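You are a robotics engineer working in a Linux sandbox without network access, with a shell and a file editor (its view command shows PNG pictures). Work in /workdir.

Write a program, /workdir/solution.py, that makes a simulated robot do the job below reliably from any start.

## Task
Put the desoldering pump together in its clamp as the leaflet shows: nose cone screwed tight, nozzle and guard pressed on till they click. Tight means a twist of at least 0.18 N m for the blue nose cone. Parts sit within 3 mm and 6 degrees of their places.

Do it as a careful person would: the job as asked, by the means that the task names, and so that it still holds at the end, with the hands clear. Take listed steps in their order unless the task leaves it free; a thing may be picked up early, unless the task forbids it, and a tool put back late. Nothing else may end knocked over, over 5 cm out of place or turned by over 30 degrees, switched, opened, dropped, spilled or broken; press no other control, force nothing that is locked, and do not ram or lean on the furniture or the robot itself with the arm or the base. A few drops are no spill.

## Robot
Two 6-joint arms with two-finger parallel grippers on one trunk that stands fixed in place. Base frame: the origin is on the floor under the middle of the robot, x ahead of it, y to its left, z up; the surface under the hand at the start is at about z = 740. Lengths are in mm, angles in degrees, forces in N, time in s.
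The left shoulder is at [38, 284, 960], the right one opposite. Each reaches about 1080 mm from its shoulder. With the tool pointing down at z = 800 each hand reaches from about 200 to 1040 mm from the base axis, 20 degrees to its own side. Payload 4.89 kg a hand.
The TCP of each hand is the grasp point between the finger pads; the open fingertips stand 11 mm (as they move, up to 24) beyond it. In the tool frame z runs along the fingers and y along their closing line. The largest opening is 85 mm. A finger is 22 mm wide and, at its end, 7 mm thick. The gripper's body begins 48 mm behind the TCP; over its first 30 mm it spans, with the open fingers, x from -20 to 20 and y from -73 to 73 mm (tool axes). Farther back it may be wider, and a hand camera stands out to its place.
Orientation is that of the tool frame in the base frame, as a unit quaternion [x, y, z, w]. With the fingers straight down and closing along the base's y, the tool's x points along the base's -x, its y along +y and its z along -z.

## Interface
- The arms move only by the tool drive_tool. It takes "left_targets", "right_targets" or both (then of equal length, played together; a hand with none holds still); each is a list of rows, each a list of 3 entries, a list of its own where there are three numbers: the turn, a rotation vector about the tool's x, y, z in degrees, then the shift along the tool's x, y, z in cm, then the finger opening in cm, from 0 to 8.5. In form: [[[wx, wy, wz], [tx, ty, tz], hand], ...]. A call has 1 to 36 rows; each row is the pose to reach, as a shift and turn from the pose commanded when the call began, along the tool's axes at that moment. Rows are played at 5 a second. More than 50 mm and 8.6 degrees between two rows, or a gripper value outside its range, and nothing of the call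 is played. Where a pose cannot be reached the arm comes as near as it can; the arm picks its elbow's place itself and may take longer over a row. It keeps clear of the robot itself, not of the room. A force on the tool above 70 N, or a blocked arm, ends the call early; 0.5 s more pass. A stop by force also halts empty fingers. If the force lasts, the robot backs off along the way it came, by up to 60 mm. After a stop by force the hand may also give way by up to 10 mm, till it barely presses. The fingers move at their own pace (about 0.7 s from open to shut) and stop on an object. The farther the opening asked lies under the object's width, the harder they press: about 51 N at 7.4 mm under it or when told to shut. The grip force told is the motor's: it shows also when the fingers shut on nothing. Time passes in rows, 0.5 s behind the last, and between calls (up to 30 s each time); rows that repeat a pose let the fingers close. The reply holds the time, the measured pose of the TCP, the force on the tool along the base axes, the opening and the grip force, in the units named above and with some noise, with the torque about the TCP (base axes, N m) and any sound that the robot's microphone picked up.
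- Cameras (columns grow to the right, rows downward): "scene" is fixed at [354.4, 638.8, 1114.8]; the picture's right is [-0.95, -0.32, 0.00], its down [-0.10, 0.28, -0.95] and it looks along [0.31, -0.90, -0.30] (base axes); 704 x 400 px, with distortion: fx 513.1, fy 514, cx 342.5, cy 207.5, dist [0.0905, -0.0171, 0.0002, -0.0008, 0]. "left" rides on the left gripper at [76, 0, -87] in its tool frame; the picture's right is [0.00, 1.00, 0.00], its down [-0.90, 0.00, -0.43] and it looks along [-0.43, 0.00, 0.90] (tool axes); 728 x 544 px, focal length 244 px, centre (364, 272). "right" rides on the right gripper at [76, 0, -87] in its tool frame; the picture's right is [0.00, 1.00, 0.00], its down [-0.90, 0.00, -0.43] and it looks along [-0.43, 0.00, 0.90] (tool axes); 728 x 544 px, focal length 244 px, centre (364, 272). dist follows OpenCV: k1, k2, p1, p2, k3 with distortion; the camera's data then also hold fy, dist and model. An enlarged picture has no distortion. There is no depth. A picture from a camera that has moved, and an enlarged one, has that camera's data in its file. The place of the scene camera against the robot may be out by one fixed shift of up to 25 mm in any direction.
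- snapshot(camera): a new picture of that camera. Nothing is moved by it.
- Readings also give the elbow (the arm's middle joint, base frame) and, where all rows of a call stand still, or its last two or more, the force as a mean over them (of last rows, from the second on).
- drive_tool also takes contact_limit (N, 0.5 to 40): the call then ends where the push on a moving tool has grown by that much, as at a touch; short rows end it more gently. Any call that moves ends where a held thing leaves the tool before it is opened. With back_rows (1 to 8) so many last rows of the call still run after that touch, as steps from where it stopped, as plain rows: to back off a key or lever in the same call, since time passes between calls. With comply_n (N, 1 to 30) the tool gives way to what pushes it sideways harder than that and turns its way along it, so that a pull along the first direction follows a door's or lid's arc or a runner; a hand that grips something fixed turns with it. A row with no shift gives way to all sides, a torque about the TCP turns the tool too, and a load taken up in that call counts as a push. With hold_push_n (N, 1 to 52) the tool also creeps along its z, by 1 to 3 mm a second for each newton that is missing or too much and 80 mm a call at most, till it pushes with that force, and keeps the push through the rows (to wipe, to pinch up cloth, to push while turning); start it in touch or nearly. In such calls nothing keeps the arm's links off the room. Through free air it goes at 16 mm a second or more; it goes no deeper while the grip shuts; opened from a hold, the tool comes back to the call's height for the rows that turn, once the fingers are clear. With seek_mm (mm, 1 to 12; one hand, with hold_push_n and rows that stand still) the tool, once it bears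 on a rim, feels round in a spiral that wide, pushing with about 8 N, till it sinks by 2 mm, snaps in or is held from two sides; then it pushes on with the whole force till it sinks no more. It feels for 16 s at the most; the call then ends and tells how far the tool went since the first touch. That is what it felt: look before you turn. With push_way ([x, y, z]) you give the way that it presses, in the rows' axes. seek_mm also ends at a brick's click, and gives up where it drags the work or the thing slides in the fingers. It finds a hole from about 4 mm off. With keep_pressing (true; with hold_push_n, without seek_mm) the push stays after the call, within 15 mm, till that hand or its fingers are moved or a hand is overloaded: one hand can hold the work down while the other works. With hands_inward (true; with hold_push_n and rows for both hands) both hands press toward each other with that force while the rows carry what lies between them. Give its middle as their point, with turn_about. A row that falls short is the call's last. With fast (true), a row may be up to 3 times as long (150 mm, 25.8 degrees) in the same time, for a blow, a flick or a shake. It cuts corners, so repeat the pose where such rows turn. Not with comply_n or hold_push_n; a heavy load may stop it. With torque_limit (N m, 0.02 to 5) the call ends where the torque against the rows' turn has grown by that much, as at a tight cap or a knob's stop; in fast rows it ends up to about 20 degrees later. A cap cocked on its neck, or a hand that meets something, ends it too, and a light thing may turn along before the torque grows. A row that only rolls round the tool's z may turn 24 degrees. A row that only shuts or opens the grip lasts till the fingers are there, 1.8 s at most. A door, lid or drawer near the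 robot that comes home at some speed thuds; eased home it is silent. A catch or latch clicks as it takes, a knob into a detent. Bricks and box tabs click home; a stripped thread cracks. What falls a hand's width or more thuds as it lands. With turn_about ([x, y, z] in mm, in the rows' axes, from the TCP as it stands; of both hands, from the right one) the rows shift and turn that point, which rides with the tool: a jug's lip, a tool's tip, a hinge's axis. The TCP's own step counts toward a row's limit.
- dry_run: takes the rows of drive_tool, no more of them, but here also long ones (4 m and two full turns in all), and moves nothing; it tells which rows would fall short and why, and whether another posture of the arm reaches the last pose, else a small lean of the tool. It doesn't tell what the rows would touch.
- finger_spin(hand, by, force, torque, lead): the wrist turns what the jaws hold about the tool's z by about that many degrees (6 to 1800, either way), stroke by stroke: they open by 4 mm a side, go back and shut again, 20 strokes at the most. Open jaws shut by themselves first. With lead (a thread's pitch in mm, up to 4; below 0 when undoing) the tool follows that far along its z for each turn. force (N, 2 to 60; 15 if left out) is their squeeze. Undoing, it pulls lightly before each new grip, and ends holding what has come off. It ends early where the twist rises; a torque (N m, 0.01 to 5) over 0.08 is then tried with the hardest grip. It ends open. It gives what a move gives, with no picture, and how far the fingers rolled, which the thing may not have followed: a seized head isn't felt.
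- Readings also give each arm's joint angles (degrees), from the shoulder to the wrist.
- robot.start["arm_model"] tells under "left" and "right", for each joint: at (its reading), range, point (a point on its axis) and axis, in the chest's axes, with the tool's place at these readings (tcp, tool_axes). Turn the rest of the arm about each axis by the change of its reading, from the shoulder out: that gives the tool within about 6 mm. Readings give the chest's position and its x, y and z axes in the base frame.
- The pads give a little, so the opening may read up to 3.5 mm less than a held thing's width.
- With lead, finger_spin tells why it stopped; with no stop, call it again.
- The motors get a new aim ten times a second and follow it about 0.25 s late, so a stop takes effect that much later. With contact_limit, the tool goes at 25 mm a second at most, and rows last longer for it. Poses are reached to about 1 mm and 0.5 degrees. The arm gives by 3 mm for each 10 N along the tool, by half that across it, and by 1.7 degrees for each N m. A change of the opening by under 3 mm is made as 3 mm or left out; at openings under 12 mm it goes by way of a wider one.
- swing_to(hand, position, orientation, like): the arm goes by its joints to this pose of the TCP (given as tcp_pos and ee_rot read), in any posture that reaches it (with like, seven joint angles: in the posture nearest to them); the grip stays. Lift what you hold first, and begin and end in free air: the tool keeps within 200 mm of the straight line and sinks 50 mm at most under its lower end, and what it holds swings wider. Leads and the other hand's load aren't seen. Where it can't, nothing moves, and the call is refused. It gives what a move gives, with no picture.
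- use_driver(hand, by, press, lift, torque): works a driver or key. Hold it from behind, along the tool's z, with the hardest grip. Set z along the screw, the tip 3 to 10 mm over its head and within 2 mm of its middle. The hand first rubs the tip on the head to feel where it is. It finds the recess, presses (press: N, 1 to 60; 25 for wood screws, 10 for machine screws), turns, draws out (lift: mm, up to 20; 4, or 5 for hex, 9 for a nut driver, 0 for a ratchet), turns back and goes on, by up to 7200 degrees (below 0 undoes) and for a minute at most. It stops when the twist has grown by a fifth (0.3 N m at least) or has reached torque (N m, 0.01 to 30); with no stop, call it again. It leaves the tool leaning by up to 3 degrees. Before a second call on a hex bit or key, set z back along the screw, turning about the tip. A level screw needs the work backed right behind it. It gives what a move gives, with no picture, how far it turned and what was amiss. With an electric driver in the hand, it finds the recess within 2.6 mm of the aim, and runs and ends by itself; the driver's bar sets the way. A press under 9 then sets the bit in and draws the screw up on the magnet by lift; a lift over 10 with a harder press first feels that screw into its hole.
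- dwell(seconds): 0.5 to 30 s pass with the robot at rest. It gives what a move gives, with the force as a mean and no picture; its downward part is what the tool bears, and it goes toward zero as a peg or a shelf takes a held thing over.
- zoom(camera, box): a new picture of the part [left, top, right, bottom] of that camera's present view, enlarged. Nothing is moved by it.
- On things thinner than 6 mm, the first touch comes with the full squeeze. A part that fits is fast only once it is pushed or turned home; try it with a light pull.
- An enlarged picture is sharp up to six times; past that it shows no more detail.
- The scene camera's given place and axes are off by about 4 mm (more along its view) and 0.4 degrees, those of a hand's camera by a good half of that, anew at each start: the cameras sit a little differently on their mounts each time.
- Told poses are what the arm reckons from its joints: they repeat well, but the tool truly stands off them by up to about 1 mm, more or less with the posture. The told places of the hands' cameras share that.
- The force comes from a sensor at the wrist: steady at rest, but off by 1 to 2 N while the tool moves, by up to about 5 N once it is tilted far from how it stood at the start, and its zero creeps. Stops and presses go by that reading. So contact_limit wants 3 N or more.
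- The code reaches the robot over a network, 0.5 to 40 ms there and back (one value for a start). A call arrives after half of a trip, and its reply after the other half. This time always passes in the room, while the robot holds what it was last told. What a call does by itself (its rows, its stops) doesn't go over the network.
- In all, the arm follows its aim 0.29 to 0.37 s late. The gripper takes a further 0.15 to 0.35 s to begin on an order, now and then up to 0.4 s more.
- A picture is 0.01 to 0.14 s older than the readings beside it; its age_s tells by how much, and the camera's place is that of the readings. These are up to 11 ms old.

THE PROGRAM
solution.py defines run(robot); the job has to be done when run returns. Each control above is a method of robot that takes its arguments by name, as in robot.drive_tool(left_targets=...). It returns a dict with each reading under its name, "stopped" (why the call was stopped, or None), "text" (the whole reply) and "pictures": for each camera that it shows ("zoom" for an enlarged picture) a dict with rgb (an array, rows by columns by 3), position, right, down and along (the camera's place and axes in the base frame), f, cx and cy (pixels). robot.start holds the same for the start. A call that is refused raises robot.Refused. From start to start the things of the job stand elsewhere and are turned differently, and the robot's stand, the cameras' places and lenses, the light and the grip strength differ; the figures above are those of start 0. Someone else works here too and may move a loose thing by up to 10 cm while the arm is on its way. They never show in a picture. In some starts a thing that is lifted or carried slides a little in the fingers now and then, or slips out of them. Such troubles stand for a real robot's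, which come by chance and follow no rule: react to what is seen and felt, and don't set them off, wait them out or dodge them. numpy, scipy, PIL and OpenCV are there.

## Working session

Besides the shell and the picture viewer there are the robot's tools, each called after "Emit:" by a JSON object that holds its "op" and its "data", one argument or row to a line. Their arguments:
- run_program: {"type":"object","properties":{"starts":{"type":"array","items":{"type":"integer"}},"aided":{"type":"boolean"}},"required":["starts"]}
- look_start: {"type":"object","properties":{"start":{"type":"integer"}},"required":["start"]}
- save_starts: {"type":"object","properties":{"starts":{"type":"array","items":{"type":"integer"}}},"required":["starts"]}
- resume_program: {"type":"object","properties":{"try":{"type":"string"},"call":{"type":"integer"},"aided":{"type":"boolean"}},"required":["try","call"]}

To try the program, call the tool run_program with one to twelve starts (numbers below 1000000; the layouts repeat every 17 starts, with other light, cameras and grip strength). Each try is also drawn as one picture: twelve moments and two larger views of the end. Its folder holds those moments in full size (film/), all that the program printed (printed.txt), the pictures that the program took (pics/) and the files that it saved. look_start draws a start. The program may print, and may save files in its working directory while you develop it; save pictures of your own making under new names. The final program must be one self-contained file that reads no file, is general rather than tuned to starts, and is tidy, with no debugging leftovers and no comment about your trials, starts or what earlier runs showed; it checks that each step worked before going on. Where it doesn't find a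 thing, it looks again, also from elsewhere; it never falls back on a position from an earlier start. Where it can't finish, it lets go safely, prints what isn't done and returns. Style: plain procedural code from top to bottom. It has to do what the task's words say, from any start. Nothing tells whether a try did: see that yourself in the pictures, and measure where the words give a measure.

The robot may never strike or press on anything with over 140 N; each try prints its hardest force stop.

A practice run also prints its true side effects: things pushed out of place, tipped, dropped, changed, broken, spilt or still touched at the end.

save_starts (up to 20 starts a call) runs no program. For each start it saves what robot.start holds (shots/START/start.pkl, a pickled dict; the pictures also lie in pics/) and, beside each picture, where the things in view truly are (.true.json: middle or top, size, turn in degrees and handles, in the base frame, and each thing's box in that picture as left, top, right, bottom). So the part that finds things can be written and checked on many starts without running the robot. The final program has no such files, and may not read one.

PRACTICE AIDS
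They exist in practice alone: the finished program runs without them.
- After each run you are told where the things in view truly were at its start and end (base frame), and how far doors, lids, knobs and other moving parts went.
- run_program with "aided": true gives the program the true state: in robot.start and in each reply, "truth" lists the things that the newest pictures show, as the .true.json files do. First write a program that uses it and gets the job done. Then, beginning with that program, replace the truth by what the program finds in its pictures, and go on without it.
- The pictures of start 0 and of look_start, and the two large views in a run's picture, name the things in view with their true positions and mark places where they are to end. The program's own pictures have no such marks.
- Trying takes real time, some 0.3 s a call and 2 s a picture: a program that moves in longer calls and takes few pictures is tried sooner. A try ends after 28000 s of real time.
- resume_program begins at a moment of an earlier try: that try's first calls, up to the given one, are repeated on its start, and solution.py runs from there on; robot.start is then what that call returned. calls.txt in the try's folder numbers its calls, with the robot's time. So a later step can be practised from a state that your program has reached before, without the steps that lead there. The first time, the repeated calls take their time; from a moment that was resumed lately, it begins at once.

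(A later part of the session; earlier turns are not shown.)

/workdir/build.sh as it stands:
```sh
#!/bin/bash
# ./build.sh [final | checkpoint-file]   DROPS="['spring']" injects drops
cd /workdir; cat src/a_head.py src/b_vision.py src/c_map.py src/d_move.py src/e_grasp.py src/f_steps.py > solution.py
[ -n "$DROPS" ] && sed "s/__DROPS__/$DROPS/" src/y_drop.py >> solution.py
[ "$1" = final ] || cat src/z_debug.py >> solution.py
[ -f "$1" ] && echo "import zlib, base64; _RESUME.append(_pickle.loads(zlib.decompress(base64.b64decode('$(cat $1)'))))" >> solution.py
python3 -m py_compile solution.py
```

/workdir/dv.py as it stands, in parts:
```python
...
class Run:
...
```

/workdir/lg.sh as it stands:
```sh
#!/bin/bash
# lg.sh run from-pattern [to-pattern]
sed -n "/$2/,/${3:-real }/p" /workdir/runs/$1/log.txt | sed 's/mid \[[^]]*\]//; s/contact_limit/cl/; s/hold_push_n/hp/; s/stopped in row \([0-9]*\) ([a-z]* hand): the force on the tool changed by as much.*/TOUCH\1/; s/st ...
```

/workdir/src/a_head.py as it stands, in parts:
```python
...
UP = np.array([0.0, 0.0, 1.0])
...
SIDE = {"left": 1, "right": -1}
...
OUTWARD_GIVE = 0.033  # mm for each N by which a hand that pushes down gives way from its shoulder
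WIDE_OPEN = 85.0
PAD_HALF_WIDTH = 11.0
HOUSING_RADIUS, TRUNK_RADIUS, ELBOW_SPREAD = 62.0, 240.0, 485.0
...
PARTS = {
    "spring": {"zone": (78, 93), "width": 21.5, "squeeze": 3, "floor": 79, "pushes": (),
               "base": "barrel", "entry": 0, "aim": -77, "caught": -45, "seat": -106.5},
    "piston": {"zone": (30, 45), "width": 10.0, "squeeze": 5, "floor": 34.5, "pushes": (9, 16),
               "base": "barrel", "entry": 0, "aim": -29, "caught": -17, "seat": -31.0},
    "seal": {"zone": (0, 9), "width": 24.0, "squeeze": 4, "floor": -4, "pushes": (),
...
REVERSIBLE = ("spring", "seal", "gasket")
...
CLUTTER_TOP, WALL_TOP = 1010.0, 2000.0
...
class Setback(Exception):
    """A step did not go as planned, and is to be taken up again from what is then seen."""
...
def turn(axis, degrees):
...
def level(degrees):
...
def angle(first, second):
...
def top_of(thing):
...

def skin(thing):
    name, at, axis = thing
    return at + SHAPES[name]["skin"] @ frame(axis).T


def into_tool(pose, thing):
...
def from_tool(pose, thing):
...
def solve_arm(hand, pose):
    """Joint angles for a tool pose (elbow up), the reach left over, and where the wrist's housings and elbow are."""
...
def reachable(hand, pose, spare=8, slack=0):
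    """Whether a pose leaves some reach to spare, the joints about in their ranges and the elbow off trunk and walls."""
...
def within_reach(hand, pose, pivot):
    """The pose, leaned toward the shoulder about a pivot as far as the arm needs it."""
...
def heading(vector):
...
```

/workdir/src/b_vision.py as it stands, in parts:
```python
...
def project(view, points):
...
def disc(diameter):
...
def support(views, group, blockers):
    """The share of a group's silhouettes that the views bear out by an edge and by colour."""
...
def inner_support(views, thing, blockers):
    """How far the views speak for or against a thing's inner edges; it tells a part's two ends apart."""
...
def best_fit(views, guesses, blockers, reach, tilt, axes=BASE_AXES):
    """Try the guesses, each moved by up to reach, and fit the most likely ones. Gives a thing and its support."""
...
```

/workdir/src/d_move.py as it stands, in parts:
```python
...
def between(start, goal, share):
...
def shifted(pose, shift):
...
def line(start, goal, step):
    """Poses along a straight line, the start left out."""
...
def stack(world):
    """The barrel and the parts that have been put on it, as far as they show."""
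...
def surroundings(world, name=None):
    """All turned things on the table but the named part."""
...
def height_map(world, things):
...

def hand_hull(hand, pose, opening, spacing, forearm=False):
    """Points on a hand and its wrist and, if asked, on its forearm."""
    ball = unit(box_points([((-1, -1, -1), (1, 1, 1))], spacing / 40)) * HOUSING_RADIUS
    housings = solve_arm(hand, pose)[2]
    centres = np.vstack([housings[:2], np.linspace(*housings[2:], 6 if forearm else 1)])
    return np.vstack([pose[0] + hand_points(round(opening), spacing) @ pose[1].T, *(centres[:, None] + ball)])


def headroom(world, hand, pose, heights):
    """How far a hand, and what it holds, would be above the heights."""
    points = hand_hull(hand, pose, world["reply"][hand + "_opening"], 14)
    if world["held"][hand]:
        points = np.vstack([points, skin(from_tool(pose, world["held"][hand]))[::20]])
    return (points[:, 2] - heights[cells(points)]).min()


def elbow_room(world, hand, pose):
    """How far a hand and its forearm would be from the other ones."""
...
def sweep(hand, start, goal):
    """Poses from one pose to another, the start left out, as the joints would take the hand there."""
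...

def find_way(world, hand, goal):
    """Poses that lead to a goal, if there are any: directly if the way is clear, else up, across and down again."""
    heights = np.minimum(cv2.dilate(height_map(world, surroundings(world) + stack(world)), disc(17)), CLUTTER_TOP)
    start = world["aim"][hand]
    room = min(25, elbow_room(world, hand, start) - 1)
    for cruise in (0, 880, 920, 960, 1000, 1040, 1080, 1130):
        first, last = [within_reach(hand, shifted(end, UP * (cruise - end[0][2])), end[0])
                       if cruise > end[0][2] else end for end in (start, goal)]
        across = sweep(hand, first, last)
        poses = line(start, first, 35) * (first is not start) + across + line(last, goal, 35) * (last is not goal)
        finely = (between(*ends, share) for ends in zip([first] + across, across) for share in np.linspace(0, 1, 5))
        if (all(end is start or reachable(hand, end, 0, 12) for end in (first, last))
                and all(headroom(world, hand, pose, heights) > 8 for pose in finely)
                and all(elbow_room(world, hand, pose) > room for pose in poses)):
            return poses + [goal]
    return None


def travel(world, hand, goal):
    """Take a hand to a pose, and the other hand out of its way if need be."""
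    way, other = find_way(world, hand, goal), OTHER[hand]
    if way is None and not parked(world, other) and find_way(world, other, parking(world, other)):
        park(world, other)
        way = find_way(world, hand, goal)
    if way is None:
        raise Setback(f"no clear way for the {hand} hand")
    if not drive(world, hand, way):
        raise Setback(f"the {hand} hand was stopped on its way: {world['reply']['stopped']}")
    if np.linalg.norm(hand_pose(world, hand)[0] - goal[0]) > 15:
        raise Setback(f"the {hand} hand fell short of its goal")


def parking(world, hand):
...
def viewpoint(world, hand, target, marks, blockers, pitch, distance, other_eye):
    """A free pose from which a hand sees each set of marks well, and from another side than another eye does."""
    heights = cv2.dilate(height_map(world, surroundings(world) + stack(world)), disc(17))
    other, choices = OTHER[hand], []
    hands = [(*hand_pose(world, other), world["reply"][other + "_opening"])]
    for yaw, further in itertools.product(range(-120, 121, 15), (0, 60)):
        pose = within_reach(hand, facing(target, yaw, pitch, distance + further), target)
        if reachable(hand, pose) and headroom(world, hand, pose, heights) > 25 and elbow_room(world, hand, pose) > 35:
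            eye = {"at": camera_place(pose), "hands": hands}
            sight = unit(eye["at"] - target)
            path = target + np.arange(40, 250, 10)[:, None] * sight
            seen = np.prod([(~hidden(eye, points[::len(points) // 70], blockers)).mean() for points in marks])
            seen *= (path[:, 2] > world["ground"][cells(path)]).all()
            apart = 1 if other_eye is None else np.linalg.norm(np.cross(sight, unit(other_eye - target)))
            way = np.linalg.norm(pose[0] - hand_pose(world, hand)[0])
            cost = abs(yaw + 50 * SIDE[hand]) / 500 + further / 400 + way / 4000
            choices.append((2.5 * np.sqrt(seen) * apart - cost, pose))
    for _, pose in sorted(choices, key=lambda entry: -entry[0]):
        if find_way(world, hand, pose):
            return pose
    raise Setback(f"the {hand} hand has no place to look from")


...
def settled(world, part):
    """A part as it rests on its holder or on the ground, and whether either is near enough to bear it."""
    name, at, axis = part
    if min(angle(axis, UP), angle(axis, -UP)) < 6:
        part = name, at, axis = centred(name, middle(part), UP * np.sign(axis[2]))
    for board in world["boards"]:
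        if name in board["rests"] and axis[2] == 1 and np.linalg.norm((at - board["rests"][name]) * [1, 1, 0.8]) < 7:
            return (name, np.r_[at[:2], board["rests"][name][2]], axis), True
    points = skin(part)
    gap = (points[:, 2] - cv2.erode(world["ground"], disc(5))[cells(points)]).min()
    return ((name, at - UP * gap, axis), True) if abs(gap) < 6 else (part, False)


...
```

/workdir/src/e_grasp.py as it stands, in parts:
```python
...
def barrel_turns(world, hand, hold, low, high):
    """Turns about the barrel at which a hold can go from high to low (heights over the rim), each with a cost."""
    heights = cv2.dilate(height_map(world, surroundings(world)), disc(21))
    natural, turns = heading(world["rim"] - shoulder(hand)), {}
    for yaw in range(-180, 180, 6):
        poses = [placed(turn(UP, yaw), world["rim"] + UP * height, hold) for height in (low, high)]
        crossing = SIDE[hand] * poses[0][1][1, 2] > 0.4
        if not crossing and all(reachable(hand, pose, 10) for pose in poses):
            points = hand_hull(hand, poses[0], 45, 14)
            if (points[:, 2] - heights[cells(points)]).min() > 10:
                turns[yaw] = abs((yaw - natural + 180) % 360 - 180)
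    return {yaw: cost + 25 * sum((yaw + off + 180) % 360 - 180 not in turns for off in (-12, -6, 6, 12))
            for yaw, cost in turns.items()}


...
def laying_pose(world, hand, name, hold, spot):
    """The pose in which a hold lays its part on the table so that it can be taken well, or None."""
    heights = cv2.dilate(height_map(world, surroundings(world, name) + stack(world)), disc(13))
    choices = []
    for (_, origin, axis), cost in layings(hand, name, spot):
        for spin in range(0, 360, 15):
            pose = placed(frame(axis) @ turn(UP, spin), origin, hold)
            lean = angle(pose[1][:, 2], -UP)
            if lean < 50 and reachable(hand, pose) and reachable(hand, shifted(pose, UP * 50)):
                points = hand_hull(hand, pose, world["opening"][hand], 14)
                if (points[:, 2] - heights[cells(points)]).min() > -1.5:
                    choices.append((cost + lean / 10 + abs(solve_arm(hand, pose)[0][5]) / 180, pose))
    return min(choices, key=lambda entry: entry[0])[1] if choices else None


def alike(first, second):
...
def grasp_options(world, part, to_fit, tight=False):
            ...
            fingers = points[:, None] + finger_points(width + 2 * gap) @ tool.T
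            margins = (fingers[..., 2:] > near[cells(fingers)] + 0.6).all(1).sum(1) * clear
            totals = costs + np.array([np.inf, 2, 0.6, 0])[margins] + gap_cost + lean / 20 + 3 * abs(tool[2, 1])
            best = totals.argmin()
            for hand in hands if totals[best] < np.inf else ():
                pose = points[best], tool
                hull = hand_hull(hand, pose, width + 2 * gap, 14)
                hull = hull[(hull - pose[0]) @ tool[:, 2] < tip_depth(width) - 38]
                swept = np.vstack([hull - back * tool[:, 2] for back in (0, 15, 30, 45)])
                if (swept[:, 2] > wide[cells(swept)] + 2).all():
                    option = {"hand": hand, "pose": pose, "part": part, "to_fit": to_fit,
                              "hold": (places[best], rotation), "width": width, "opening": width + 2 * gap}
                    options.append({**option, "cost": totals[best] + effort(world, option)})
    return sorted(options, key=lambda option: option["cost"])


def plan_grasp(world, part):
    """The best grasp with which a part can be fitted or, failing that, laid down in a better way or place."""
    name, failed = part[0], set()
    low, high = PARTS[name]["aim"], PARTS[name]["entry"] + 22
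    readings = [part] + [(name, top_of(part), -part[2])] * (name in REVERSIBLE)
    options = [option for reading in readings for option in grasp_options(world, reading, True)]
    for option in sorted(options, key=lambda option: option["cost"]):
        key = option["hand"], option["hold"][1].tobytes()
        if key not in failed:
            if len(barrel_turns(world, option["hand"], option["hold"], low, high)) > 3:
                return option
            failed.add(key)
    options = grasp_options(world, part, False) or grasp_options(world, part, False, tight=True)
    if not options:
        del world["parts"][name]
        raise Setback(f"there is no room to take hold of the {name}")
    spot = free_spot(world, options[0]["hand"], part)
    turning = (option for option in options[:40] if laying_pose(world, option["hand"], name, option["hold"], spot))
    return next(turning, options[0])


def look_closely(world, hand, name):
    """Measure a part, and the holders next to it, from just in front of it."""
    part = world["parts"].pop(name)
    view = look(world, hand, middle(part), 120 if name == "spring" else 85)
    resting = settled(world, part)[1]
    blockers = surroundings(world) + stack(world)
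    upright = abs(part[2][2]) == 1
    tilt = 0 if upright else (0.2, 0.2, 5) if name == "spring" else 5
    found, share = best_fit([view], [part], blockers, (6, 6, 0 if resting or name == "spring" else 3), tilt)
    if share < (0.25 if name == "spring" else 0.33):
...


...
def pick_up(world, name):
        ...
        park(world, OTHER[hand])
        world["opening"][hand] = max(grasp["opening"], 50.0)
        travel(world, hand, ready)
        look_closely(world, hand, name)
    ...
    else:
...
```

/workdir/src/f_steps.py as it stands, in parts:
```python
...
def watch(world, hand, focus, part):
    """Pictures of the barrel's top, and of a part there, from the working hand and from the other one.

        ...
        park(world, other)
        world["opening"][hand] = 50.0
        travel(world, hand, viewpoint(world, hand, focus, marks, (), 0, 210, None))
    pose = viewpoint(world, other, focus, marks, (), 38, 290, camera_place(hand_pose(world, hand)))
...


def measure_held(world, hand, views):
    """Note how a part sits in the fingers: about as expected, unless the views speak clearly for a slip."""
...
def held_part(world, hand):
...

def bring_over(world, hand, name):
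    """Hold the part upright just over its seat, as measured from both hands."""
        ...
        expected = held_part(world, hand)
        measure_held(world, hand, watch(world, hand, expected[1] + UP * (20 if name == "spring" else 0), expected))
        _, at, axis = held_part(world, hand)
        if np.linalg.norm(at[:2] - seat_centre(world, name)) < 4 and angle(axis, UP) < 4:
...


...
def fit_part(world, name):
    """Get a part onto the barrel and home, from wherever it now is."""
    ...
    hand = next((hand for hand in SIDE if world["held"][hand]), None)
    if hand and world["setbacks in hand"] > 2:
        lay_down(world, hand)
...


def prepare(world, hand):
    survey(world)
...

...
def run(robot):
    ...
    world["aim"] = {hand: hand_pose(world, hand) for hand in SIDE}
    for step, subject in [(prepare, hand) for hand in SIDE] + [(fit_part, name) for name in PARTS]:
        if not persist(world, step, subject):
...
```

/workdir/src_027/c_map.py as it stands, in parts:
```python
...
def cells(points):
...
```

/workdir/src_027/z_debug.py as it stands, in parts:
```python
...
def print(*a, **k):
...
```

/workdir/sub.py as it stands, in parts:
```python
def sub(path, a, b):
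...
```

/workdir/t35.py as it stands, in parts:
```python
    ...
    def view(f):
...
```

View /workdir/v/m.png

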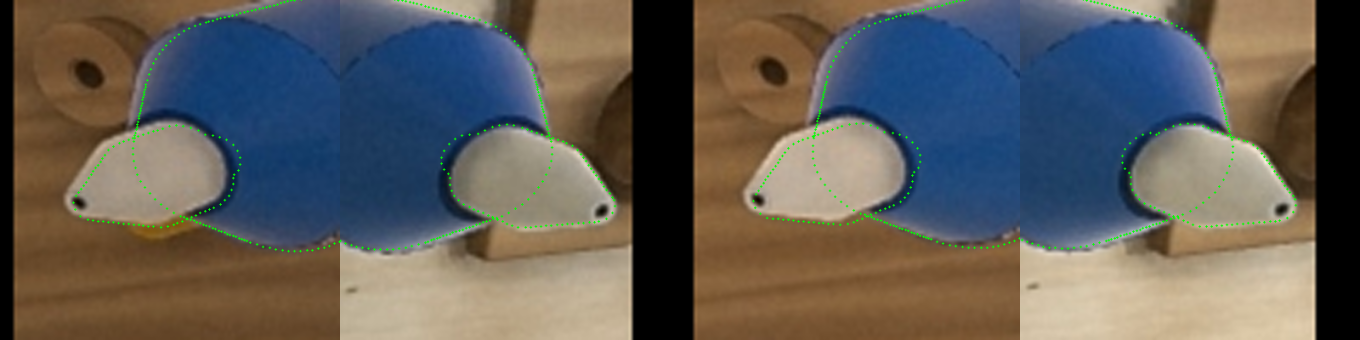

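```bash
cd /workdir && cat > t40.py <<'EOF'
from dv import *
import zlib,base64
r=Run('030_start213')
w=pickle.loads(zlib.decompress(base64.b64decode(open('runs/030_start213/ck_fit_part_guard.txt').read())))[1]
w['ground']=r.world['ground']; w['parts']={}
def setp(n):
    w['reply']={}; w['aim']={}
    for h,(p,R,o) in zip(SIDE,r.raw[n][3]):
        w['reply'].update({h+'_tcp_pos':p,h+'_ee_rot':Rotation.from_matrix(R).as_quat(),h+'_opening':o}); w['aim'][h]=(p,R)
noz=skin(('nozzle',w['rim']+UP*28,UP))[::10]
def show(way,op):
    for p in way:
        H=hand_hull('left',p,op,6); d=cdist(H,noz).min(1); i=d.argmin()
        print('  ',p[0],'lean %.0f'%angle(p[1][:,2],-UP),'d %.0f'%d[i],'tool pt',(H[i]-p[0])@p[1]) if d[i]<45 else None
for a,b in ((95,96),(96,97),(97,98)):
    setp(a); 
    if a==95: p,R=parking(w,'right'); w['reply']['right_tcp_pos']=p
    goal=r.raw[b][3][0][:2]; way=find_way(w,'left',goal); print(a,b,len(way)); show(way,85)
setp(98); p,R=w['aim']['left']; g=(np.array([606.1,196.6,770.1]),R)
print('pick'); show([g,shifted(g,UP*20),shifted(g,UP*45)],18)
w['aim']['left']=shifted(g,UP*45); w['reply']['left_opening']=17.6; w['reply']['left_tcp_pos']=w['aim']['left'][0]
w['held']['left']=into_tool(g,('guard',np.array([590.5,191.2,749.1]),level(-1)))
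way=find_way(w,'left',r.raw[99][3][0][:2]); print('carry',len(way)); show(way,18)
for p in way: print(p[0],solve_arm('left',p)[0].round())
EOF
python3 t40.py; sed -n 341,362p runs/030_start213/calls.txt | tr '\n' ';'
```

```text
95 96 8
96 97 24
   [644.7  132.83 979.14] lean 6 d 40 tool pt [11.   42.5  10.99]
   [648.58 123.24 977.53] lean 7 d 29 tool pt [11.   42.5  10.99]
   [652.13 113.5  975.73] lean 8 d 23 tool pt [11.   42.5  10.99]
   [655.34 103.61 973.76] lean 9 d 23 tool pt [ 0.   42.5  10.99]
   [658.2  93.6 971.6] lean 10 d 25 tool pt [-11.    42.5   10.99]
   [658.2  93.6 971.6] lean 10 d 25 tool pt [-11.    42.5   10.99]
97 98 22
   [657.35 101.36 967.79] lean 9 d 18 tool pt [-5.5  42.5  10.99]
   [656.25 109.02 964.06] lean 8 d 14 tool pt [ 5.5  42.5  10.99]
   [654.9  116.57 960.42] lean 7 d 12 tool pt [11.   42.5  10.99]
   [653.32 124.01 956.87] lean 6 d 19 tool pt [11.   42.5  10.99]
   [651.5  131.32 953.42] lean 5 d 29 tool pt [11.   42.5  10.99]
   [649.45 138.51 950.07] lean 5 d 39 tool pt [11.   42.5  10.99]
   [638.98 165.88 937.64] lean 7 d 42 tool pt [ 11.   -42.5   10.99]
   [635.81 172.33 934.8 ] lean 8 d 38 tool pt [ 11.   -46.25  10.99]
   [632.43 178.63 932.06] lean 9 d 34 tool pt [ 11.   -50.    10.99]
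   [628.84 184.75 929.42] lean 10 d 32 tool pt [ 20.   -73.   -24.01]
   [625.05 190.69 926.9 ] lean 11 d 29 tool pt [ 20.   -73.   -24.01]
   [621.06 196.45 924.49] lean 13 d 34 tool pt [ 20.   -73.   -24.01]
   [616.87 202.02 922.19] lean 14 d 41 tool pt [  2.86 -73.   -24.01]
   [612.5  207.4  893.33] lean 15 d 38 tool pt [-14.29 -73.   -24.01]
   [612.5  207.4  866.65] lean 15 d 40 tool pt [-14.29 -73.   -30.01]
pick
carry 25
   [ 718.5   117.78 1003.32] lean 49 d 38 tool pt [100. -24. -68.]
   [ 714.65  108.29 1008.81] lean 56 d 29 tool pt [100. -24. -68.]
   [ 706.23  100.33 1015.12] lean 62 d 28 tool pt [100.   -18.67 -68.  ]
   [ 693.37   94.31 1021.69] lean 68 d 33 tool pt [ 94.55  -8.   -68.  ]
   [ 676.32   90.61 1028.  ] lean 74 d 41 tool pt [100.    -2.67 -68.  ]
   [603.9  96.  978.3] lean 90 d 23 tool pt [11.    9.   23.93]
   [603.9  96.  978.3] lean 90 d 23 tool pt [11.    9.   23.93]
[606.1  196.6  847.23] [  3.  23. 110. 134.  75.   1.]
[606.1  196.6  879.36] [  3.  20. 108. 130.  75.   1.]
[606.1  196.6  911.49] [  3.  18. 107. 125.  75.   1.]
[606.1  196.6  943.61] [  3.  15. 104. 120.  75.   1.]
[606.1  196.6  975.74] [  3.  13. 102. 116.  75.   1.]
[ 606.1   196.6  1007.87] [  3.  12.  99. 111.  75.   1.]
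[ 606.1  196.6 1040. ] [  3.  10.  95. 106.  75.   1.]
[ 630.44  189.99 1024.92] [  5.  12.  97. 115.  78.   1.]
[ 652.87  181.87 1013.13] [  7.  14.  98. 125.  82.   1.]
[ 672.82  172.45 1004.61] [  9.  16.  99. 134.  86.   1.]
[689.73 162.02 999.2 ] [ 11.  18. 100. 143.  89.   1.]
[703.12 150.92 996.7 ] [ 13.  20. 102. 152.  93.   1.]
[712.57 139.55 996.81] [ 15.  22. 103. 161.  96.   1.]
[717.77 128.36 999.16] [ 16.  24. 104. 170. 100.   1.]
[ 718.5   117.78 1003.32] [ 18.  25. 106. 179. 103.   1.]
[ 714.65  108.29 1008.81] [ 20.  27. 107. 188. 107.   1.]
[ 706.23  100.33 1015.12] [ 22.  29. 108. 197. 110.   0.]
[ 693.37   94.31 1021.69] [ 24.  31. 109. 206. 114.   0.]
[ 676.32   90.61 1028.  ] [ 26.  33. 111. 216. 117.   0.]
[ 655.41   89.53 1033.49] [ 28.  35. 112. 225. 121.   0.]
[ 631.1    91.28 1037.65] [ 30.  37. 113. 234. 125.   0.]
[ 603.9   96.  1040. ] [ 32.  39. 115. 243. 128.  -0.]
[ 603.9    96.   1009.15] [ 32.  43. 114. 247. 128.  -0.]
[603.9  96.  978.3] [ 32.  47. 113. 250. 128.  -0.]
[603.9  96.  978.3] [ 32.  47. 113. 250. 128.  -0.]
341 744.4 s drive_tool;342 750.4 s drive_tool;343 752.0 s drive_tool;344 754.1 s drive_tool;345 757.1 s drive_tool;346 760.0 s drive_tool;347 760.1 s zoom;348 760.1 s zoom;349 764.0 s drive_tool;350 766.6 s drive_tool;351 766.7 s zoom;352 772.7 s drive_tool;353 772.7 s zoom;354 779.2 s drive_tool;355 779.2 s zoom;356 781.0 s drive_tool;357 784.3 s drive_tool;358 786.0 s drive_tool;359 787.9 s drive_tool;360 789.8 s drive_tool;361 795.7 s drive_tool;362 799.7 s drive_tool;
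```

```bash
cd /workdir && cat >> t40.py <<'EOF'
print('----')
setp(97); way=[w['aim']['left']]+find_way(w,'left',r.raw[98][3][0][:2])
for p in way:
    print(p[0],[round(cdist(hand_hull('left',p,op,4),noz).min()) for op in (85,75,65,50)])
for n in (96,97,98):
    v=r.view(n); print(n,project(v,w['rim']+UP*45))
v=[r.view(99),r.view(100)]
for vv,(n,at,ax) in zip(v,[f for f in r.fits if f[0][0][0]==99][0][0]): vv['at'],vv['axes']=at,ax
g=[('nozzle',w['rim']+UP*30,turn(level(a),10)@UP) for a in range(0,360,45)]
th,s=best_fit(v,g,[('nose cone',w['rim']-8*UP,UP)],3,10); print(th[1]-w['rim'],angle(th[2],UP),heading(th[2]),s)
EOF
python3 t40.py | sed -n '/----/,$p'
```

```text
----
[658.2  93.6 971.6] [25, 19, 14, 9]
[657.35 101.36 967.79] [18, 12, 8, 4]
[656.25 109.02 964.06] [14, 8, 3, 0]
[654.9  116.57 960.42] [12, 7, 2, 1]
[653.32 124.01 956.87] [19, 15, 12, 10]
[651.5  131.32 953.42] [29, 25, 22, 19]
[649.45 138.51 950.07] [39, 35, 32, 29]
[647.17 145.57 946.81] [50, 46, 43, 39]
[644.66 152.49 943.65] [50, 47, 44, 41]
[641.93 159.26 940.6 ] [46, 44, 42, 40]
[638.98 165.88 937.64] [42, 41, 40, 40]
[635.81 172.33 934.8 ] [38, 38, 38, 38]
[632.43 178.63 932.06] [34, 35, 34, 33]
[628.84 184.75 929.42] [32, 29, 27, 27]
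[625.05 190.69 926.9 ] [29, 27, 24, 26]
[621.06 196.45 924.49] [34, 32, 30, 33]
[616.87 202.02 922.19] [41, 39, 37, 40]
[612.5 207.4 920. ] [46, 44, 42, 45]
[612.5  207.4  893.33] [38, 37, 36, 41]
[612.5  207.4  866.65] [40, 40, 40, 46]
[612.5  207.4  839.97] [47, 47, 47, 53]
[612.5 207.4 813.3] [54, 54, 54, 60]
[612.5 207.4 813.3] [54, 54, 54, 60]
96 [ 102.41 1205.52]
97 [635.28 484.79]
98 [-3101.77  2403.77]
[ 0.07 -0.9  29.79] 9.631034446229595 92.8895227586931 0.7269372176943403
```

```bash
cd /workdir && ./lg.sh 030_start214 "STEP fit_part gasket" "STEP fit_part nose" | cut -c1-200 | grep -v survey; echo; ./lg.sh 030_start215 "STEP fit_part guard" "STEP park" | cut -c1-200| grep -v survey
```

```text
 300.8 STEP fit_part gasket after call 153
 307.4 pick_up gasket
 307.4 plan_grasp grasp(left cost 1.6 fit True at [699.7 112.9 779.1] lean 0 pitch 0 hold [-3. 0. 21.1] open 51)
 314.7 fit [60] <gasket [701.1 115.3 758. ] tilt 0.0 hd -132> sup 0.95 moved [-0.2 -0.1 0. ]
 314.7 plan_grasp grasp(left cost 0.7 fit True at [701.1 115.3 779.1] lean 0 pitch 0 hold [ 0. 0. 21.1] open 51)
 320.2 drive l 13 [701.4, 115.2, 778.9] off [ 0.3 -0.1 -0.2] F [-0.3, 0.1, 1.0] Tz 0.03 op 51.1 0.0 {'cl': 6} 
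 322.0 drive l 3 [701.4, 115.2, 778.9] off [ 0.2 -0. -0.1] F [-0.8, -0.3, 0.9] Tz 0.02 op 36.4 17.1 {} 
 323.9 drive l 6 [701.6, 115.4, 785.8] off [ 0.3 0.2 -0.2] F [-0.5, -0.8, 0.1] Tz 0.0 op 36.4 16.9 {'cl': 7} 
 325.7 set_on left gasket
 335.0 watch [61, 62] rim [730.2 -19.5 887. ] moved [0. 0.1 0. ] sup 0.53
 335.0 fit [61, 62] <gasket [730.7 -19. 927.7] tilt 0.3 hd 174> sup 0.92 moved [0. 0.4 7.2]
 335.0 fit [61, 62] <gasket [732.1 -20.1 921.9] tilt 5.4 hd -37> sup 0.40 moved [ 1.5 -0.7 1.4]
 341.1 drive l 11 [730.4, -19.8, 907.7] off [0.1 0.2 0. ] F [-0.6, -0.3, 0.3] Tz 0.01 op 36.0 19.2 {'cl': 4} 
 343.1 drive l 9 [730.9, -19.9, 897.1] off [0.6 0.1 7.9] F [-0.6, -0.2, 1.0] Tz 0.03 op 36.0 18.8 {'cl': 4} TOUCH7
 343.1 PRINT gasket: the gasket did not go in
 351.5 set_on left gasket
 362.4 watch [65, 66] rim [730.3 -19.5 887. ] moved [ 0.1 -0. 0. ] sup 0.54
 362.4 fit [65, 66] <gasket [731.1 -19.4 919.3] tilt 0.4 hd -160> sup 0.95 moved [-0. -0.2 0. ]
 362.4 fit [65, 66] <gasket [731.1 -19.4 919.2] tilt 0.6 hd 173> sup 0.91 moved [ 0. -0.2 -0. ]
 368.1 drive l 11 [730.9, -19.6, 907.2] off [ 0.5 0.2 -0.5] F [-0.5, -0.3, 0.5] Tz 0.02 op 36.0 18.4 {'cl': 4} 
 370.0 drive l 9 [730.6, -20.2, 897.2] off [ 0.2 -0.4 8. ] F [-0.6, -0.4, 0.9] Tz 0.02 op 36.0 19.0 {'cl': 4} TOUCH7
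 370.0 PRINT gasket: the gasket did not go in
 378.4 set_on left gasket
 389.3 watch [69, 70] rim [730.3 -19.9 887. ] moved [ 0. -0.4 0. ] sup 0.54
 389.3 fit [69, 70] <gasket [730.4 -19.4 922.5] tilt 0.3 hd -45> sup 0.94 moved [-0.2 -0.5 2.3]
 389.3 fit [69, 70] <gasket [730.6 -19.5 922.2] tilt 0.5 hd 153> sup 0.91 moved [ 0. -0.5 2. ]
 395.1 drive l 11 [730.7, -19.8, 906.0] off [ 0.2 -0. 0.3] F [-0.8, -0.1, 1.0] Tz 0.02 op 36.0 18.2 {'cl': 4} 
 396.9 drive l 9 [730.4, -19.9, 897.3] off [-0.1 -0.1 10.1] F [-0.2, -0.5, 0.7] Tz 0.02 op 36.0 18.3 {'cl': 4} TOUCH7
 396.9 PRINT gasket: the gasket did not go in
 405.2 lay_down left
 414.9 drive l 7 [617.9, 25.4, 763.5] off [-0.1 -0.6 3.6] F [-0.5, 0.0, 1.3] Tz 0.01 op 36.0 17.9 {'cl': 5} TOUCH7
 416.1 drive l 14 [617.8, 25.5, 763.6] off [-0.2 -0.5 14.7] F [-0.7, -0.4, 0.9] Tz 0.01 op 36.0 17.9 {'cl': 4} TOUCH3
 417.5 drive l 3 [617.8, 25.4, 763.5] off [ 0. -0.1 -0.1] F [-0.8, -0.1, 0.2] Tz 0.01 op 48.3 0.0 {} 
 425.2 inspect gasket [19]
 438.4 fit [75, 76] <gasket [617.3 25.4 740.3] tilt 0.5 hd -60> sup 0.91 moved 
 438.4 pick_up gasket
 438.4 plan_grasp grasp(left cost 2.8 fit True at [617.3 25.3 763.6] lean 0 pitch 0 hold [ 0. 0. 23.6] open 51)
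 445.2 fit [77] <gasket [617.1 25.3 740. ] tilt 0.0 hd 159> sup 0.96 moved [-0.2 -0. 0. ]
 445.2 plan_grasp grasp(left cost 2.0 fit True at [617.1 25.3 763.6] lean 0 pitch 0 hold [ 0. 0. 23.6] open 51)
 447.3 drive l 3 [617.7, 25.2, 798.7] off [ 0.6 -0.1 0.1] F [0.0, -0.4, 0.5] Tz 0.0 op 51.1 0.2 {} 
 450.5 drive l 13 [617.3, 25.3, 763.4] off [ 0.2 -0. -0.2] F [-0.4, -0.4, 0.7] Tz 0.01 op 51.1 0.0 {'cl': 6} 
 452.6 drive l 3 [617.3, 25.3, 763.5] off [ 0.1 -0. -0. ] F [-0.2, -0.5, 0.7] Tz 0.02 op 36.4 17.6 {} 
 454.4 drive l 6 [617.0, 25.1, 770.5] off [-0.2 -0.2 -0. ] F [-0.5, -0.4, 0.2] Tz -0.01 op 36.4 17.9 {'cl': 7} 
 456.3 set_on left gasket
 463.5 watch [78, 79] rim [730.2 -19.7 887. ] moved [-0.1 0.2 0. ] sup 0.54
 463.5 fit [78, 79] <gasket [730.9 -18.9 919.8] tilt 0.6 hd 148> sup 0.92 moved [ 0.4 -0.2 -0. ]
 463.5 fit [78, 79] <gasket [730.9 -18.9 919.8] tilt 0.6 hd 148> sup 0.92 moved [ 0.4 -0.2 0. ]
 469.2 drive l 12 [730.7, -19.2, 917.2] off [ 0.5 0.5 -0.3] F [-0.7, -0.5, 0.7] Tz 0.01 op 36.4 17.3 {'cl': 4} 
 471.7 drive l 9 [730.1, -19.4, 899.2] off [-0.1 0.3 0.2] F [-0.7, -0.3, 0.7] Tz 0.01 op 36.4 17.1 {'cl': 4} 
 473.4 drive l 3 [730.1, -19.4, 899.2] off [-0. 0.2 0.1] F [-0.9, -0.4, 0.8] Tz 0.01 op 50.0 0.0 {} 
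 475.4 look_at_seat left gasket
 477.2 watch [81, 82] rim [730.1 -19.7 887. ] moved [-0. -0. 0.] sup 0.58
 477.2 fit [81, 82] <gasket [729.7 -19.6 875. ] tilt 0.5 hd 79> sup 0.94 moved [-0.4 0.2 0. ]
 477.2 STEP fit_part nose cone after call 238

 673.8 STEP fit_part guard after call 309
 679.1 pick_up guard
 679.1 plan_grasp grasp(right cost 2.6 fit True at [ 813.2 -236.4 778. ] lean 2 pitch 90 hold [-18.7 0. 15.5] open 32)
 686.7 fit [88] <guard [ 799. -228.7 759.8] tilt 91.7 hd -22> sup 0.90 moved [ 0.9 1.9 -0.1]
 686.7 plan_grasp grasp(right cost 1.8 fit True at [ 813.8 -234.8 778. ] lean 2 pitch 90 hold [-18.7 0. 15.5] open 32)
 691.9 drive r 13 [814.0, -234.5, 777.8] off [ 0.2 0.3 -0.2] F [0.4, -0.3, 1.1] Tz 0.01 op 31.9 0.1 {'cl': 6} 
 693.5 drive r 3 [814.0, -234.5, 777.8] off [ 0.1 0.2 -0.1] F [0.5, -0.2, 0.7] Tz 0.02 op 17.5 27.4 {} 
 695.4 drive r 6 [814.2, -235.3, 785.0] off [ 0.3 -0.6 0.1] F [0.1, -0.2, 0.5] Tz 0.01 op 17.5 26.9 {'cl': 7} 
 697.3 set_on right guard
 706.5 watch [89, 90] rim [817.6 -31.5 887. ] moved [-0.2 -0.1 0. ] sup 0.77
 706.5 fit [89, 90] <guard [818.8 -31.6 962.6] tilt 1.5 hd -150> sup 0.78 moved [ 0.4 0.2 -0.2]
 706.5 fit [89, 90] <guard [818.8 -31.6 962.7] tilt 0.9 hd -151> sup 0.73 moved [ 0.3 0.1 -0.1]
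 711.3 drive r 11 [802.3, -40.9, 962.7] off [ 1. -0.2 9.5] F [0.9, -0.5, 0.9] Tz 0.14 op 17.5 26.9 {'cl': 4} TOUCH6
 711.3 PRINT guard: the guard did not go in
 720.4 set_on right guard
 733.2 watch [93, 94] rim [817.5 -31.7 887. ] moved [-0.1 -0.2 0. ] sup 0.74
 733.2 fit [93, 94] <guard [817. -31.5 962.4] tilt 0.4 hd 70> sup 0.77 moved [-0.2 -0.2 0. ]
 733.2 fit [93, 94] <guard [816.9 -31.6 962.4] tilt 0.7 hd 50> sup 0.77 moved [-0.3 -0.2 0.1]
 738.1 drive r 11 [800.7, -40.5, 962.5] off [-0.6 0.3 9.6] F [0.7, -0.5, 0.8] Tz 0.12 op 17.5 26.7 {'cl': 4} TOUCH6
 738.1 PRINT guard: the guard did not go in
 747.2 set_on right guard
 760.0 watch [97, 98] rim [817.4 -31.7 887. ] moved [-0.1 -0. 0. ] sup 0.76
 760.0 fit [97, 98] <guard [817. -32.3 961.7] tilt 1.5 hd 24> sup 0.79 moved [-1.1 -0.5 -1.1]
 760.0 fit [97, 98] <guard [817.2 -32.1 962. ] tilt 0.9 hd 20> sup 0.68 moved [-0.9 -0.3 -0.8]
 764.9 drive r 11 [802.1, -40.7, 963.2] off [ 0.1 -0.3 9.6] F [1.5, -0.6, 0.7] Tz 0.19 op 17.1 27.3 {'cl': 4} TOUCH6
 764.9 PRINT guard: the guard did not go in
 773.9 lay_down right
 784.2 drive r 7 [723.6, -302.0, 774.3] off [ 0.2 0.5 -0. ] F [0.5, -0.1, 0.3] Tz 0.02 op 17.1 26.6 {'cl': 5} 
 786.8 drive r 11 [723.6, -302.0, 766.7] off [0.2 0.5 3.4] F [1.4, -0.3, 0.3] Tz 0.04 op 17.1 27.1 {'cl': 4} TOUCH10
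 788.5 drive r 3 [723.6, -302.0, 766.7] off [0. 0. 0.] F [0.6, -0.3, 0.3] Tz 0.04 op 29.6 0.0 {} 
 797.3 inspect guard [20]
 810.4 fit [103, 104] <guard [ 732.6 -298. 748.7] tilt 89.6 hd -170> sup 0.72 moved 
 810.4 pick_up guard
 810.4 plan_grasp grasp(right cost 3.2 fit True at [ 717.4 -300.7 767.8] lean 0 pitch 90 hold [-18.7 0. 15.5] open 32)
 814.0 fit [105] <guard [ 732.2 -297.8 749. ] tilt 89.9 hd -169> sup 0.89 moved [-0.4 0.2 0.1]
 814.0 plan_grasp grasp(right cost 2.4 fit True at [ 717. -300.7 767.7] lean 0 pitch 90 hold [-18.7 0. 15.5] open 32)
 819.1 drive r 13 [717.0, -300.4, 768.0] off [-0. 0.3 0.3] F [0.5, 0.0, 0.7] Tz 0.03 op 32.3 0.1 {'cl': 6} 
 821.0 drive r 3 [717.0, -300.4, 768.0] off [-0. 0.2 0.2] F [0.8, -0.3, 0.8] Tz 0.03 op 17.5 32.7 {} 
 822.8 drive r 6 [716.8, -300.4, 775.1] off [-0.2 0.1 0.3] F [1.0, -0.3, 0.6] Tz 0.02 op 17.5 32.5 {'cl': 7} 
 824.7 set_on right guard
 835.3 watch [106, 107] rim [817.9 -31.6 887. ] moved [0.5 0.2 0. ] sup 0.76
 835.3 fit [106, 107] <guard [817.6 -32.3 964.1] tilt 0.3 hd -88> sup 0.76 moved [0.5 0.1 0.6]
 835.3 fit [106, 107] <guard [817.6 -32.4 964. ] tilt 0.3 hd -58> sup 0.76 moved [0.4 0. 0.5]
 841.5 drive r 12 [800.6, -41.2, 952.4] off [-0.2 -0.1 0.4] F [1.0, -0.5, -0.3] Tz 0.15 op 17.5 33.6 {'cl': 4} 
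 843.6 drive r 7 [800.5, -41.1, 939.5] off [-0.3 -0. 1.5] F [1.4, 0.0, 3.8] Tz 0.13 op 17.5 33.0 {'cl': 4} 
 846.1 drive r 9 [800.4, -41.1, 939.2] off [-0.1 0. -0.3] F [1.5, -0.3, 9.7] Tz 0.13 op 17.5 33.2 {'hp': 10} 
 848.6 drive r 9 [800.6, -41.2, 937.9] off [ 0.1 -0.1 -1.5] F [2.1, -0.7, 17.1] Tz 0.17 op 17.5 33.0 {'hp': 16} HEARD snap
 851.1 drive r 3 [800.6, -41.2, 937.9] off [0. 0. 0.] F [0.9, -0.6, 0.1] Tz 0.16 op 31.5 0.0 {} 
 853.2 STEP park left after call 390
```

```bash
cd /workdir && grep -A1 "inspect guard" runs/030_start215/log.txt | cut -c1-150; n=$(grep -A1 "inspect guard" runs/030_start215/log.txt | sed -n 2p | sed 's/.*fit \[\([0-9]*\), \([0-9]*\)\].*/\1 \2/'); python3 dv.py 030_start215 2 0.8 $n 88 89
```

```text
(no output)
```

View /workdir/v/m.png

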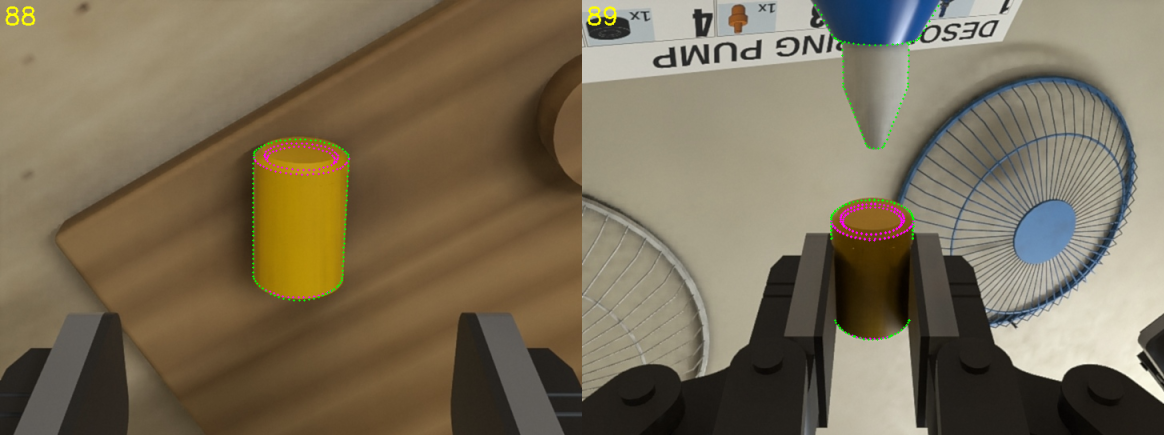

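```bash
cd /workdir && cat > t41.py <<'EOF'
from dv import *
import glob, multiprocessing as mp
def job(d):
    r=Run(d); out=[]
    for vs,g,b,reach,tilt,th,sup in r.fits:
        if th[0]!='guard' or not isinstance(reach,tuple): continue
        views=[r.view(n) for n,_,_ in vs]
        for v,(n,at,ax) in zip(views,vs): v['at'],v['axes']=at,ax
        if reach[0] in (6,15,9):
            sc=[]
            for t in (th,(th[0],top_of(th),-th[2])):
                f,s=best_fit(views,[t],b,(2,2,0) if reach[0]==6 else 2,tilt if reach[0]==6 else 5); sc+=[s,inner_support(views,f,b)]
            out.append(('dir',reach[0],d,vs[0][0],round(angle(th[2],UP)),np.round(sc,2),round(sc[0]+sc[1]-sc[2]-sc[3],2)))
        if reach[0]==9:
            noz=[t for t in b if t[0]=='nozzle'][0]; rest=[t for t in b if t[0]!='nozzle']+[th]
            f,s=best_fit(views,[noz],rest,1,10)
            out.append(('noz',0,d,vs[0][0],round(angle(f[2],UP),1),np.round(f[1]-noz[1],1),round(support(views,[noz],rest),2),round(s,2),np.linalg.norm(top_of(f)-top_of(noz)).round(1)))
    return out
if __name__=='__main__':
    ds=[d[5:] for d in sorted(glob.glob('runs/0[23]*_*')) if d[5:8] in ('023','024','025','026','027','029','030')]
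    with mp.Pool(4) as p: res=sum(p.map(job,ds),[])
    for k in (15,6,9):
        x=sorted([e for e in res if e[:2]==('dir',k)],key=lambda e:e[-1]); print(k,len(x),'median',x[len(x)//2][-1])
        for e in x[:8]: print('  ',*e[2:])
    x=sorted([e for e in res if e[0]=='noz'],key=lambda e:-e[-1]); print(len(x))
    for e in x[:6]: print('  ',*e[2:])
EOF
timeout 570 python3 t41.py
```

```text
15 110 median 0.25
   024_start81 34 94 [0.5  0.12 0.64 0.14] -0.16
   025_start95 32 95 [0.65 0.09 0.63 0.12] -0.01
   027_start102 145 87 [ 0.12 -0.04  0.1  -0.02] 0.01
   027_start102 205 91 [ 0.09 -0.1   0.1  -0.12] 0.02
   027_start102 187 91 [ 0.12 -0.06  0.14 -0.12] 0.04
   027_start102 173 86 [ 0.11  0.01  0.11 -0.04] 0.05
   027_start102 219 90 [ 0.13 -0.1   0.15 -0.18] 0.05
   030_start212 34 1 [0.56 0.2  0.63 0.08] 0.05
6 77 median 0.53
   030_start215 88 92 [0.88 0.1  0.91 0.32] -0.25
   023_start83 88 0 [0.9  0.33 0.91 0.33] -0.01
   026_start100 120 0 [0.88 0.31 0.89 0.2 ] 0.08
   026_start93 143 0 [0.85 0.3  0.87 0.19] 0.08
   029_start211 93 0 [0.87 0.31 0.89 0.21] 0.08
   023_start76 88 0 [ 0.04 -0.15  0.04 -0.24] 0.09
   025_start89 90 0 [0.86 0.28 0.86 0.19] 0.09
   026_start92 121 0 [0.85 0.29 0.87 0.16] 0.11
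9 59 median 0.47
   030_start215 93 0 [0.71 0.14 0.77 0.49] -0.42
   030_start215 97 2 [0.77 0.13 0.82 0.49] -0.42
   030_start215 89 2 [0.76 0.17 0.81 0.51] -0.39
   025_start92 97 1 [0.7  0.23 0.58 0.26] 0.09
   026_start92 132 0 [0.66 0.26 0.55 0.27] 0.1
   026_start98 153 1 [0.65 0.19 0.58 0.16] 0.1
   024_start68 181 12 [0.2  0.18 0.23 0.  ] 0.14
   024_start68 189 4 [ 0.24  0.15  0.27 -0.03] 0.14
59
   030_start213 99 10.0 [-0.1 -0.4  1.8] 0.27 0.74 5.0
   030_start212 94 2.4 [ 0.1 -0.2 -1.1] 0.69 0.63 1.5
   023_start79 89 0.4 [-0.7  0.1  0.9] 0.51 0.71 1.3
   025_start86 94 1.8 [ 0.3 -0.  -1.1] 0.74 0.72 1.3
   025_start92 97 1.7 [-0.2 -0.  -0.8] 0.46 0.59 1.3
   030_start231 92 1.4 [-0.4  0.3 -1. ] 0.68 0.57 1.3
```

```bash
cd /workdir && cp -r src src_030 && cat > /tmp/ed.py <<'EOF'
import sys,re; sys.path.insert(0,'/workdir')
from sub import sub
sub('a_head.py','''def skin(thing):''','''def flipped(thing):
    return thing[0], top_of(thing), -thing[2]


def skin(thing):''')
sub('a_head.py','WIDE_OPEN = 85.0\n','WIDE_OPEN, HALF_OPEN = 85.0, 50.0\n')
sub('d_move.py','''def hand_hull(''','''def swollen(heights, margin):
    return cv2.dilate(heights, np.ones((2 * margin + 1,) * 2, np.uint8))


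def clearance(points, heights):
    return (points[:, 2] - heights[cells(points)]).min()


def hand_hull(''')
sub('d_move.py','''    """How far a hand, and what it holds, would be above the heights."""
    points = hand_hull(hand, pose, world["reply"][hand + "_opening"], 14)
    if world["held"][hand]:
        points = np.vstack([points, skin(from_tool(pose, world["held"][hand]))[::20]])
    return (points[:, 2] - heights[cells(points)]).min()
''','''    """How far a hand, and what it holds, would be above the heights while its fingers go to the opening asked."""
    now, asked = world["reply"][hand + "_opening"], world["opening"][hand]
    points = [hand_hull(hand, pose, opening, 14) for opening in np.linspace(now, asked, int(abs(asked - now) / 15) + 1)]
    if world["held"][hand]:
        points.append(skin(from_tool(pose, world["held"][hand]))[::20])
    return clearance(np.vstack(points), heights)
''')
s=open('/workdir/src/d_move.py').read()
a=s.index('def find_way'); b=s.index('def travel')
s=s[:a]+'''def find_way(world, hand, goal):
    """Poses that lead to a goal, if there are any: directly if the way is clear, else up, across and down again.

    The way keeps a wide berth where it can, and halts at its corners so that these are not cut.
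    """
    heights, start = height_map(world, surroundings(world) + stack(world)), world["aim"][hand]
    floors = [np.minimum(swollen(heights, berth), CLUTTER_TOP) + berth for berth in (18, 7)]
    room = min(25, elbow_room(world, hand, start) - 1)
    for floor, cruise in itertools.product(floors, (0, 880, 920, 960, 1000, 1040, 1080, 1130)):
        first, last = [within_reach(hand, shifted(end, UP * (cruise - end[0][2])), end[0])
                       if cruise > end[0][2] else end for end in (start, goal)]
        across = [first] + sweep(hand, first, last) + [last]
        poses = line(start, first, 35) * (first is not start) + across + line(last, goal, 35) * (last is not goal)
        finely = (between(*ends, share) for ends in zip(across, across[1:]) for share in (0, 0.25, 0.5, 0.75))
        if (all(end is start or reachable(hand, end, 0, 12) for end in (first, last))
                and all(headroom(world, hand, pose, floor) > 0 for pose in finely)
                and all(elbow_room(world, hand, pose) > room for pose in poses)):
            return poses + [goal]
    return None


'''+s[b:]
open('/workdir/src/d_move.py','w').write(s)
sub('d_move.py','''    heights = cv2.dilate(height_map(world, surroundings(world) + stack(world)), disc(17))
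    other, choices''','''    heights = swollen(height_map(world, surroundings(world) + stack(world)), 15)
    other, choices''')
sub('d_move.py','''    points = skin(part)
    gap = (points[:, 2] - cv2.erode(world["ground"], disc(5))[cells(points)]).min()
''','''    gap = clearance(skin(part), cv2.erode(world["ground"], disc(5)))
''')
sub('e_grasp.py','''            points = hand_hull(hand, poses[0], 45, 14)
            if (points[:, 2] - heights[cells(points)]).min() > 10:
''','''            if clearance(hand_hull(hand, poses[0], 45, 14), heights) > 10:
''')
sub('e_grasp.py','''                points = hand_hull(hand, pose, world["opening"][hand], 14)
                if (points[:, 2] - heights[cells(points)]).min() > -1.5:
''','''                if clearance(hand_hull(hand, pose, world["opening"][hand], 14), heights) > -1.5:
''')
sub('e_grasp.py','''                swept = np.vstack([hull - back * tool[:, 2] for back in (0, 15, 30, 45)])
                if (swept[:, 2] > wide[cells(swept)] + 2).all():
''','''                if all(clearance(hull - back * tool[:, 2], wide) > 2 for back in (0, 15, 30, 45)):
''')
sub('e_grasp.py','[(name, top_of(part), -part[2])] * (name in REVERSIBLE)','[flipped(part)] * (name in REVERSIBLE)')
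sub('e_grasp.py','''    found, share = best_fit([view], [part], blockers, (6, 6,''','''    guesses = [part] + [flipped(part)] * (name == "guard" and not upright)  # From afar its two ends look alike.
    found, share = best_fit([view], guesses, blockers, (6, 6,''')
sub('e_grasp.py','''        world["opening"][hand] = max(grasp["opening"], 50.0)
''','''        roomy = clearance(hand_hull(hand, ready, HALF_OPEN, 14), swollen(height_map(world, stack(world)), 5)) > 2
        world["opening"][hand] = max(grasp["opening"], HALF_OPEN * roomy)
''')
sub('f_steps.py','''        world["opening"][hand] = 50.0
        travel''','''        world["opening"][hand] = HALF_OPEN
        travel''')
sub('f_steps.py','world["opening"][hand] = 50.0','world["opening"][hand] = HALF_OPEN')
sub('f_steps.py','''def bring_over(''','''def check_nozzle(world, hand, views):
    """Make sure that the nozzle is still in its seat before the guard hides it."""
    *below, nozzle = stack(world)
    found, share = best_fit(views, [nozzle], below + [held_part(world, hand)], 1, 10)
    if share < 0.25 or np.linalg.norm(top_of(found) - top_of(nozzle)) > 3:
        world["home"].remove("nozzle")
        raise Setback("the nozzle has come loose")


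def bring_over(''')
sub('f_steps.py','''        measure_held(world, hand, watch(world, hand, expected[1] + UP * (20 if name == "spring" else 0), expected))
''','''        views = watch(world, hand, expected[1] + UP * (20 if name == "spring" else 0), expected)
        measure_held(world, hand, views)
        if name == "guard":
            check_nozzle(world, hand, views)
''')
sub('f_steps.py','''    if hand and world["setbacks in hand"] > 2:''','''    if hand and (world["setbacks in hand"] > 2 or world["held"][hand][0] != name):''')
sub('f_steps.py','''def prepare(''','''def build_up_to(world, name):
    """Fit the parts in the leaflet's order as far as the named one, any that has come loose included."""
    while name not in world["home"]:
        fit_part(world, next(part for part in PARTS if part not in world["home"]))


def prepare(''')
sub('f_steps.py','[(fit_part, name) for name in PARTS]','[(build_up_to, name) for name in PARTS]')
EOF
python3 /tmp/ed.py; awk 'length>120 {print FILENAME":"FNR": "$0}' src/[a-f]_*.py; sed -i 's/    for e in x\[:6\]: print(.  .,\*e\[2:\])/    print(sorted(e[-2] for e in x)[:8])/' t41.py; timeout 500 python3 t41.py | tail -1; grep -n "clicked" src/[a-f]_*.py
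```

```text
[np.float64(0.57), np.float64(0.59), np.float64(0.59), np.float64(0.59), np.float64(0.63), np.float64(0.65), np.float64(0.66), np.float64(0.66)]
src/d_move.py:34:        world["clicked"] |= any(sound in str(world["reply"].get("heard")) for sound in ("snap", "click"))
src/f_steps.py:118:    world["clicked"] = False
src/f_steps.py:130:        if not world["clicked"] and held_height(world, hand) > part["seat"] + (0.5 if name == "piston" else -2):
src/f_steps.py:193:        if world["clicked"] or (landed and name not in CLICKING):
src/f_steps.py:264:        if name in CLICKING and world["clicked"]:
src/f_steps.py:327:    world["clicked"], world["misses"] = False, []
src/f_steps.py:371:             "opening": dict.fromkeys(SIDE, WIDE_OPEN), "held": dict.fromkeys(SIDE), "clicked": False,
```

```bash
cd /workdir && cat > t42.py <<'EOF'
from dv import *
import zlib,base64
r=Run('030_start213'); w=r.world
del w['mounted']['guard']; w['home'].remove('guard')
w['aim']={h:(p,R) for h,(p,R,o) in zip(SIDE,r.raw[99][3])}
th=[f for f in r.fits if f[0][0][0]==99 and f[5][0]=='guard'][0][5]
w['held']['left']=into_tool(w['aim']['left'],th); w['opening']={'left':9.9,'right':85.0}; w['clicked']=False
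open('ck213.txt','w').write(base64.b64encode(zlib.compress(pickle.dumps((('build_up_to','guard'),w)))).decode())
EOF
python3 t42.py && ./build.sh ck213.txt
```

```text
(no output)
```

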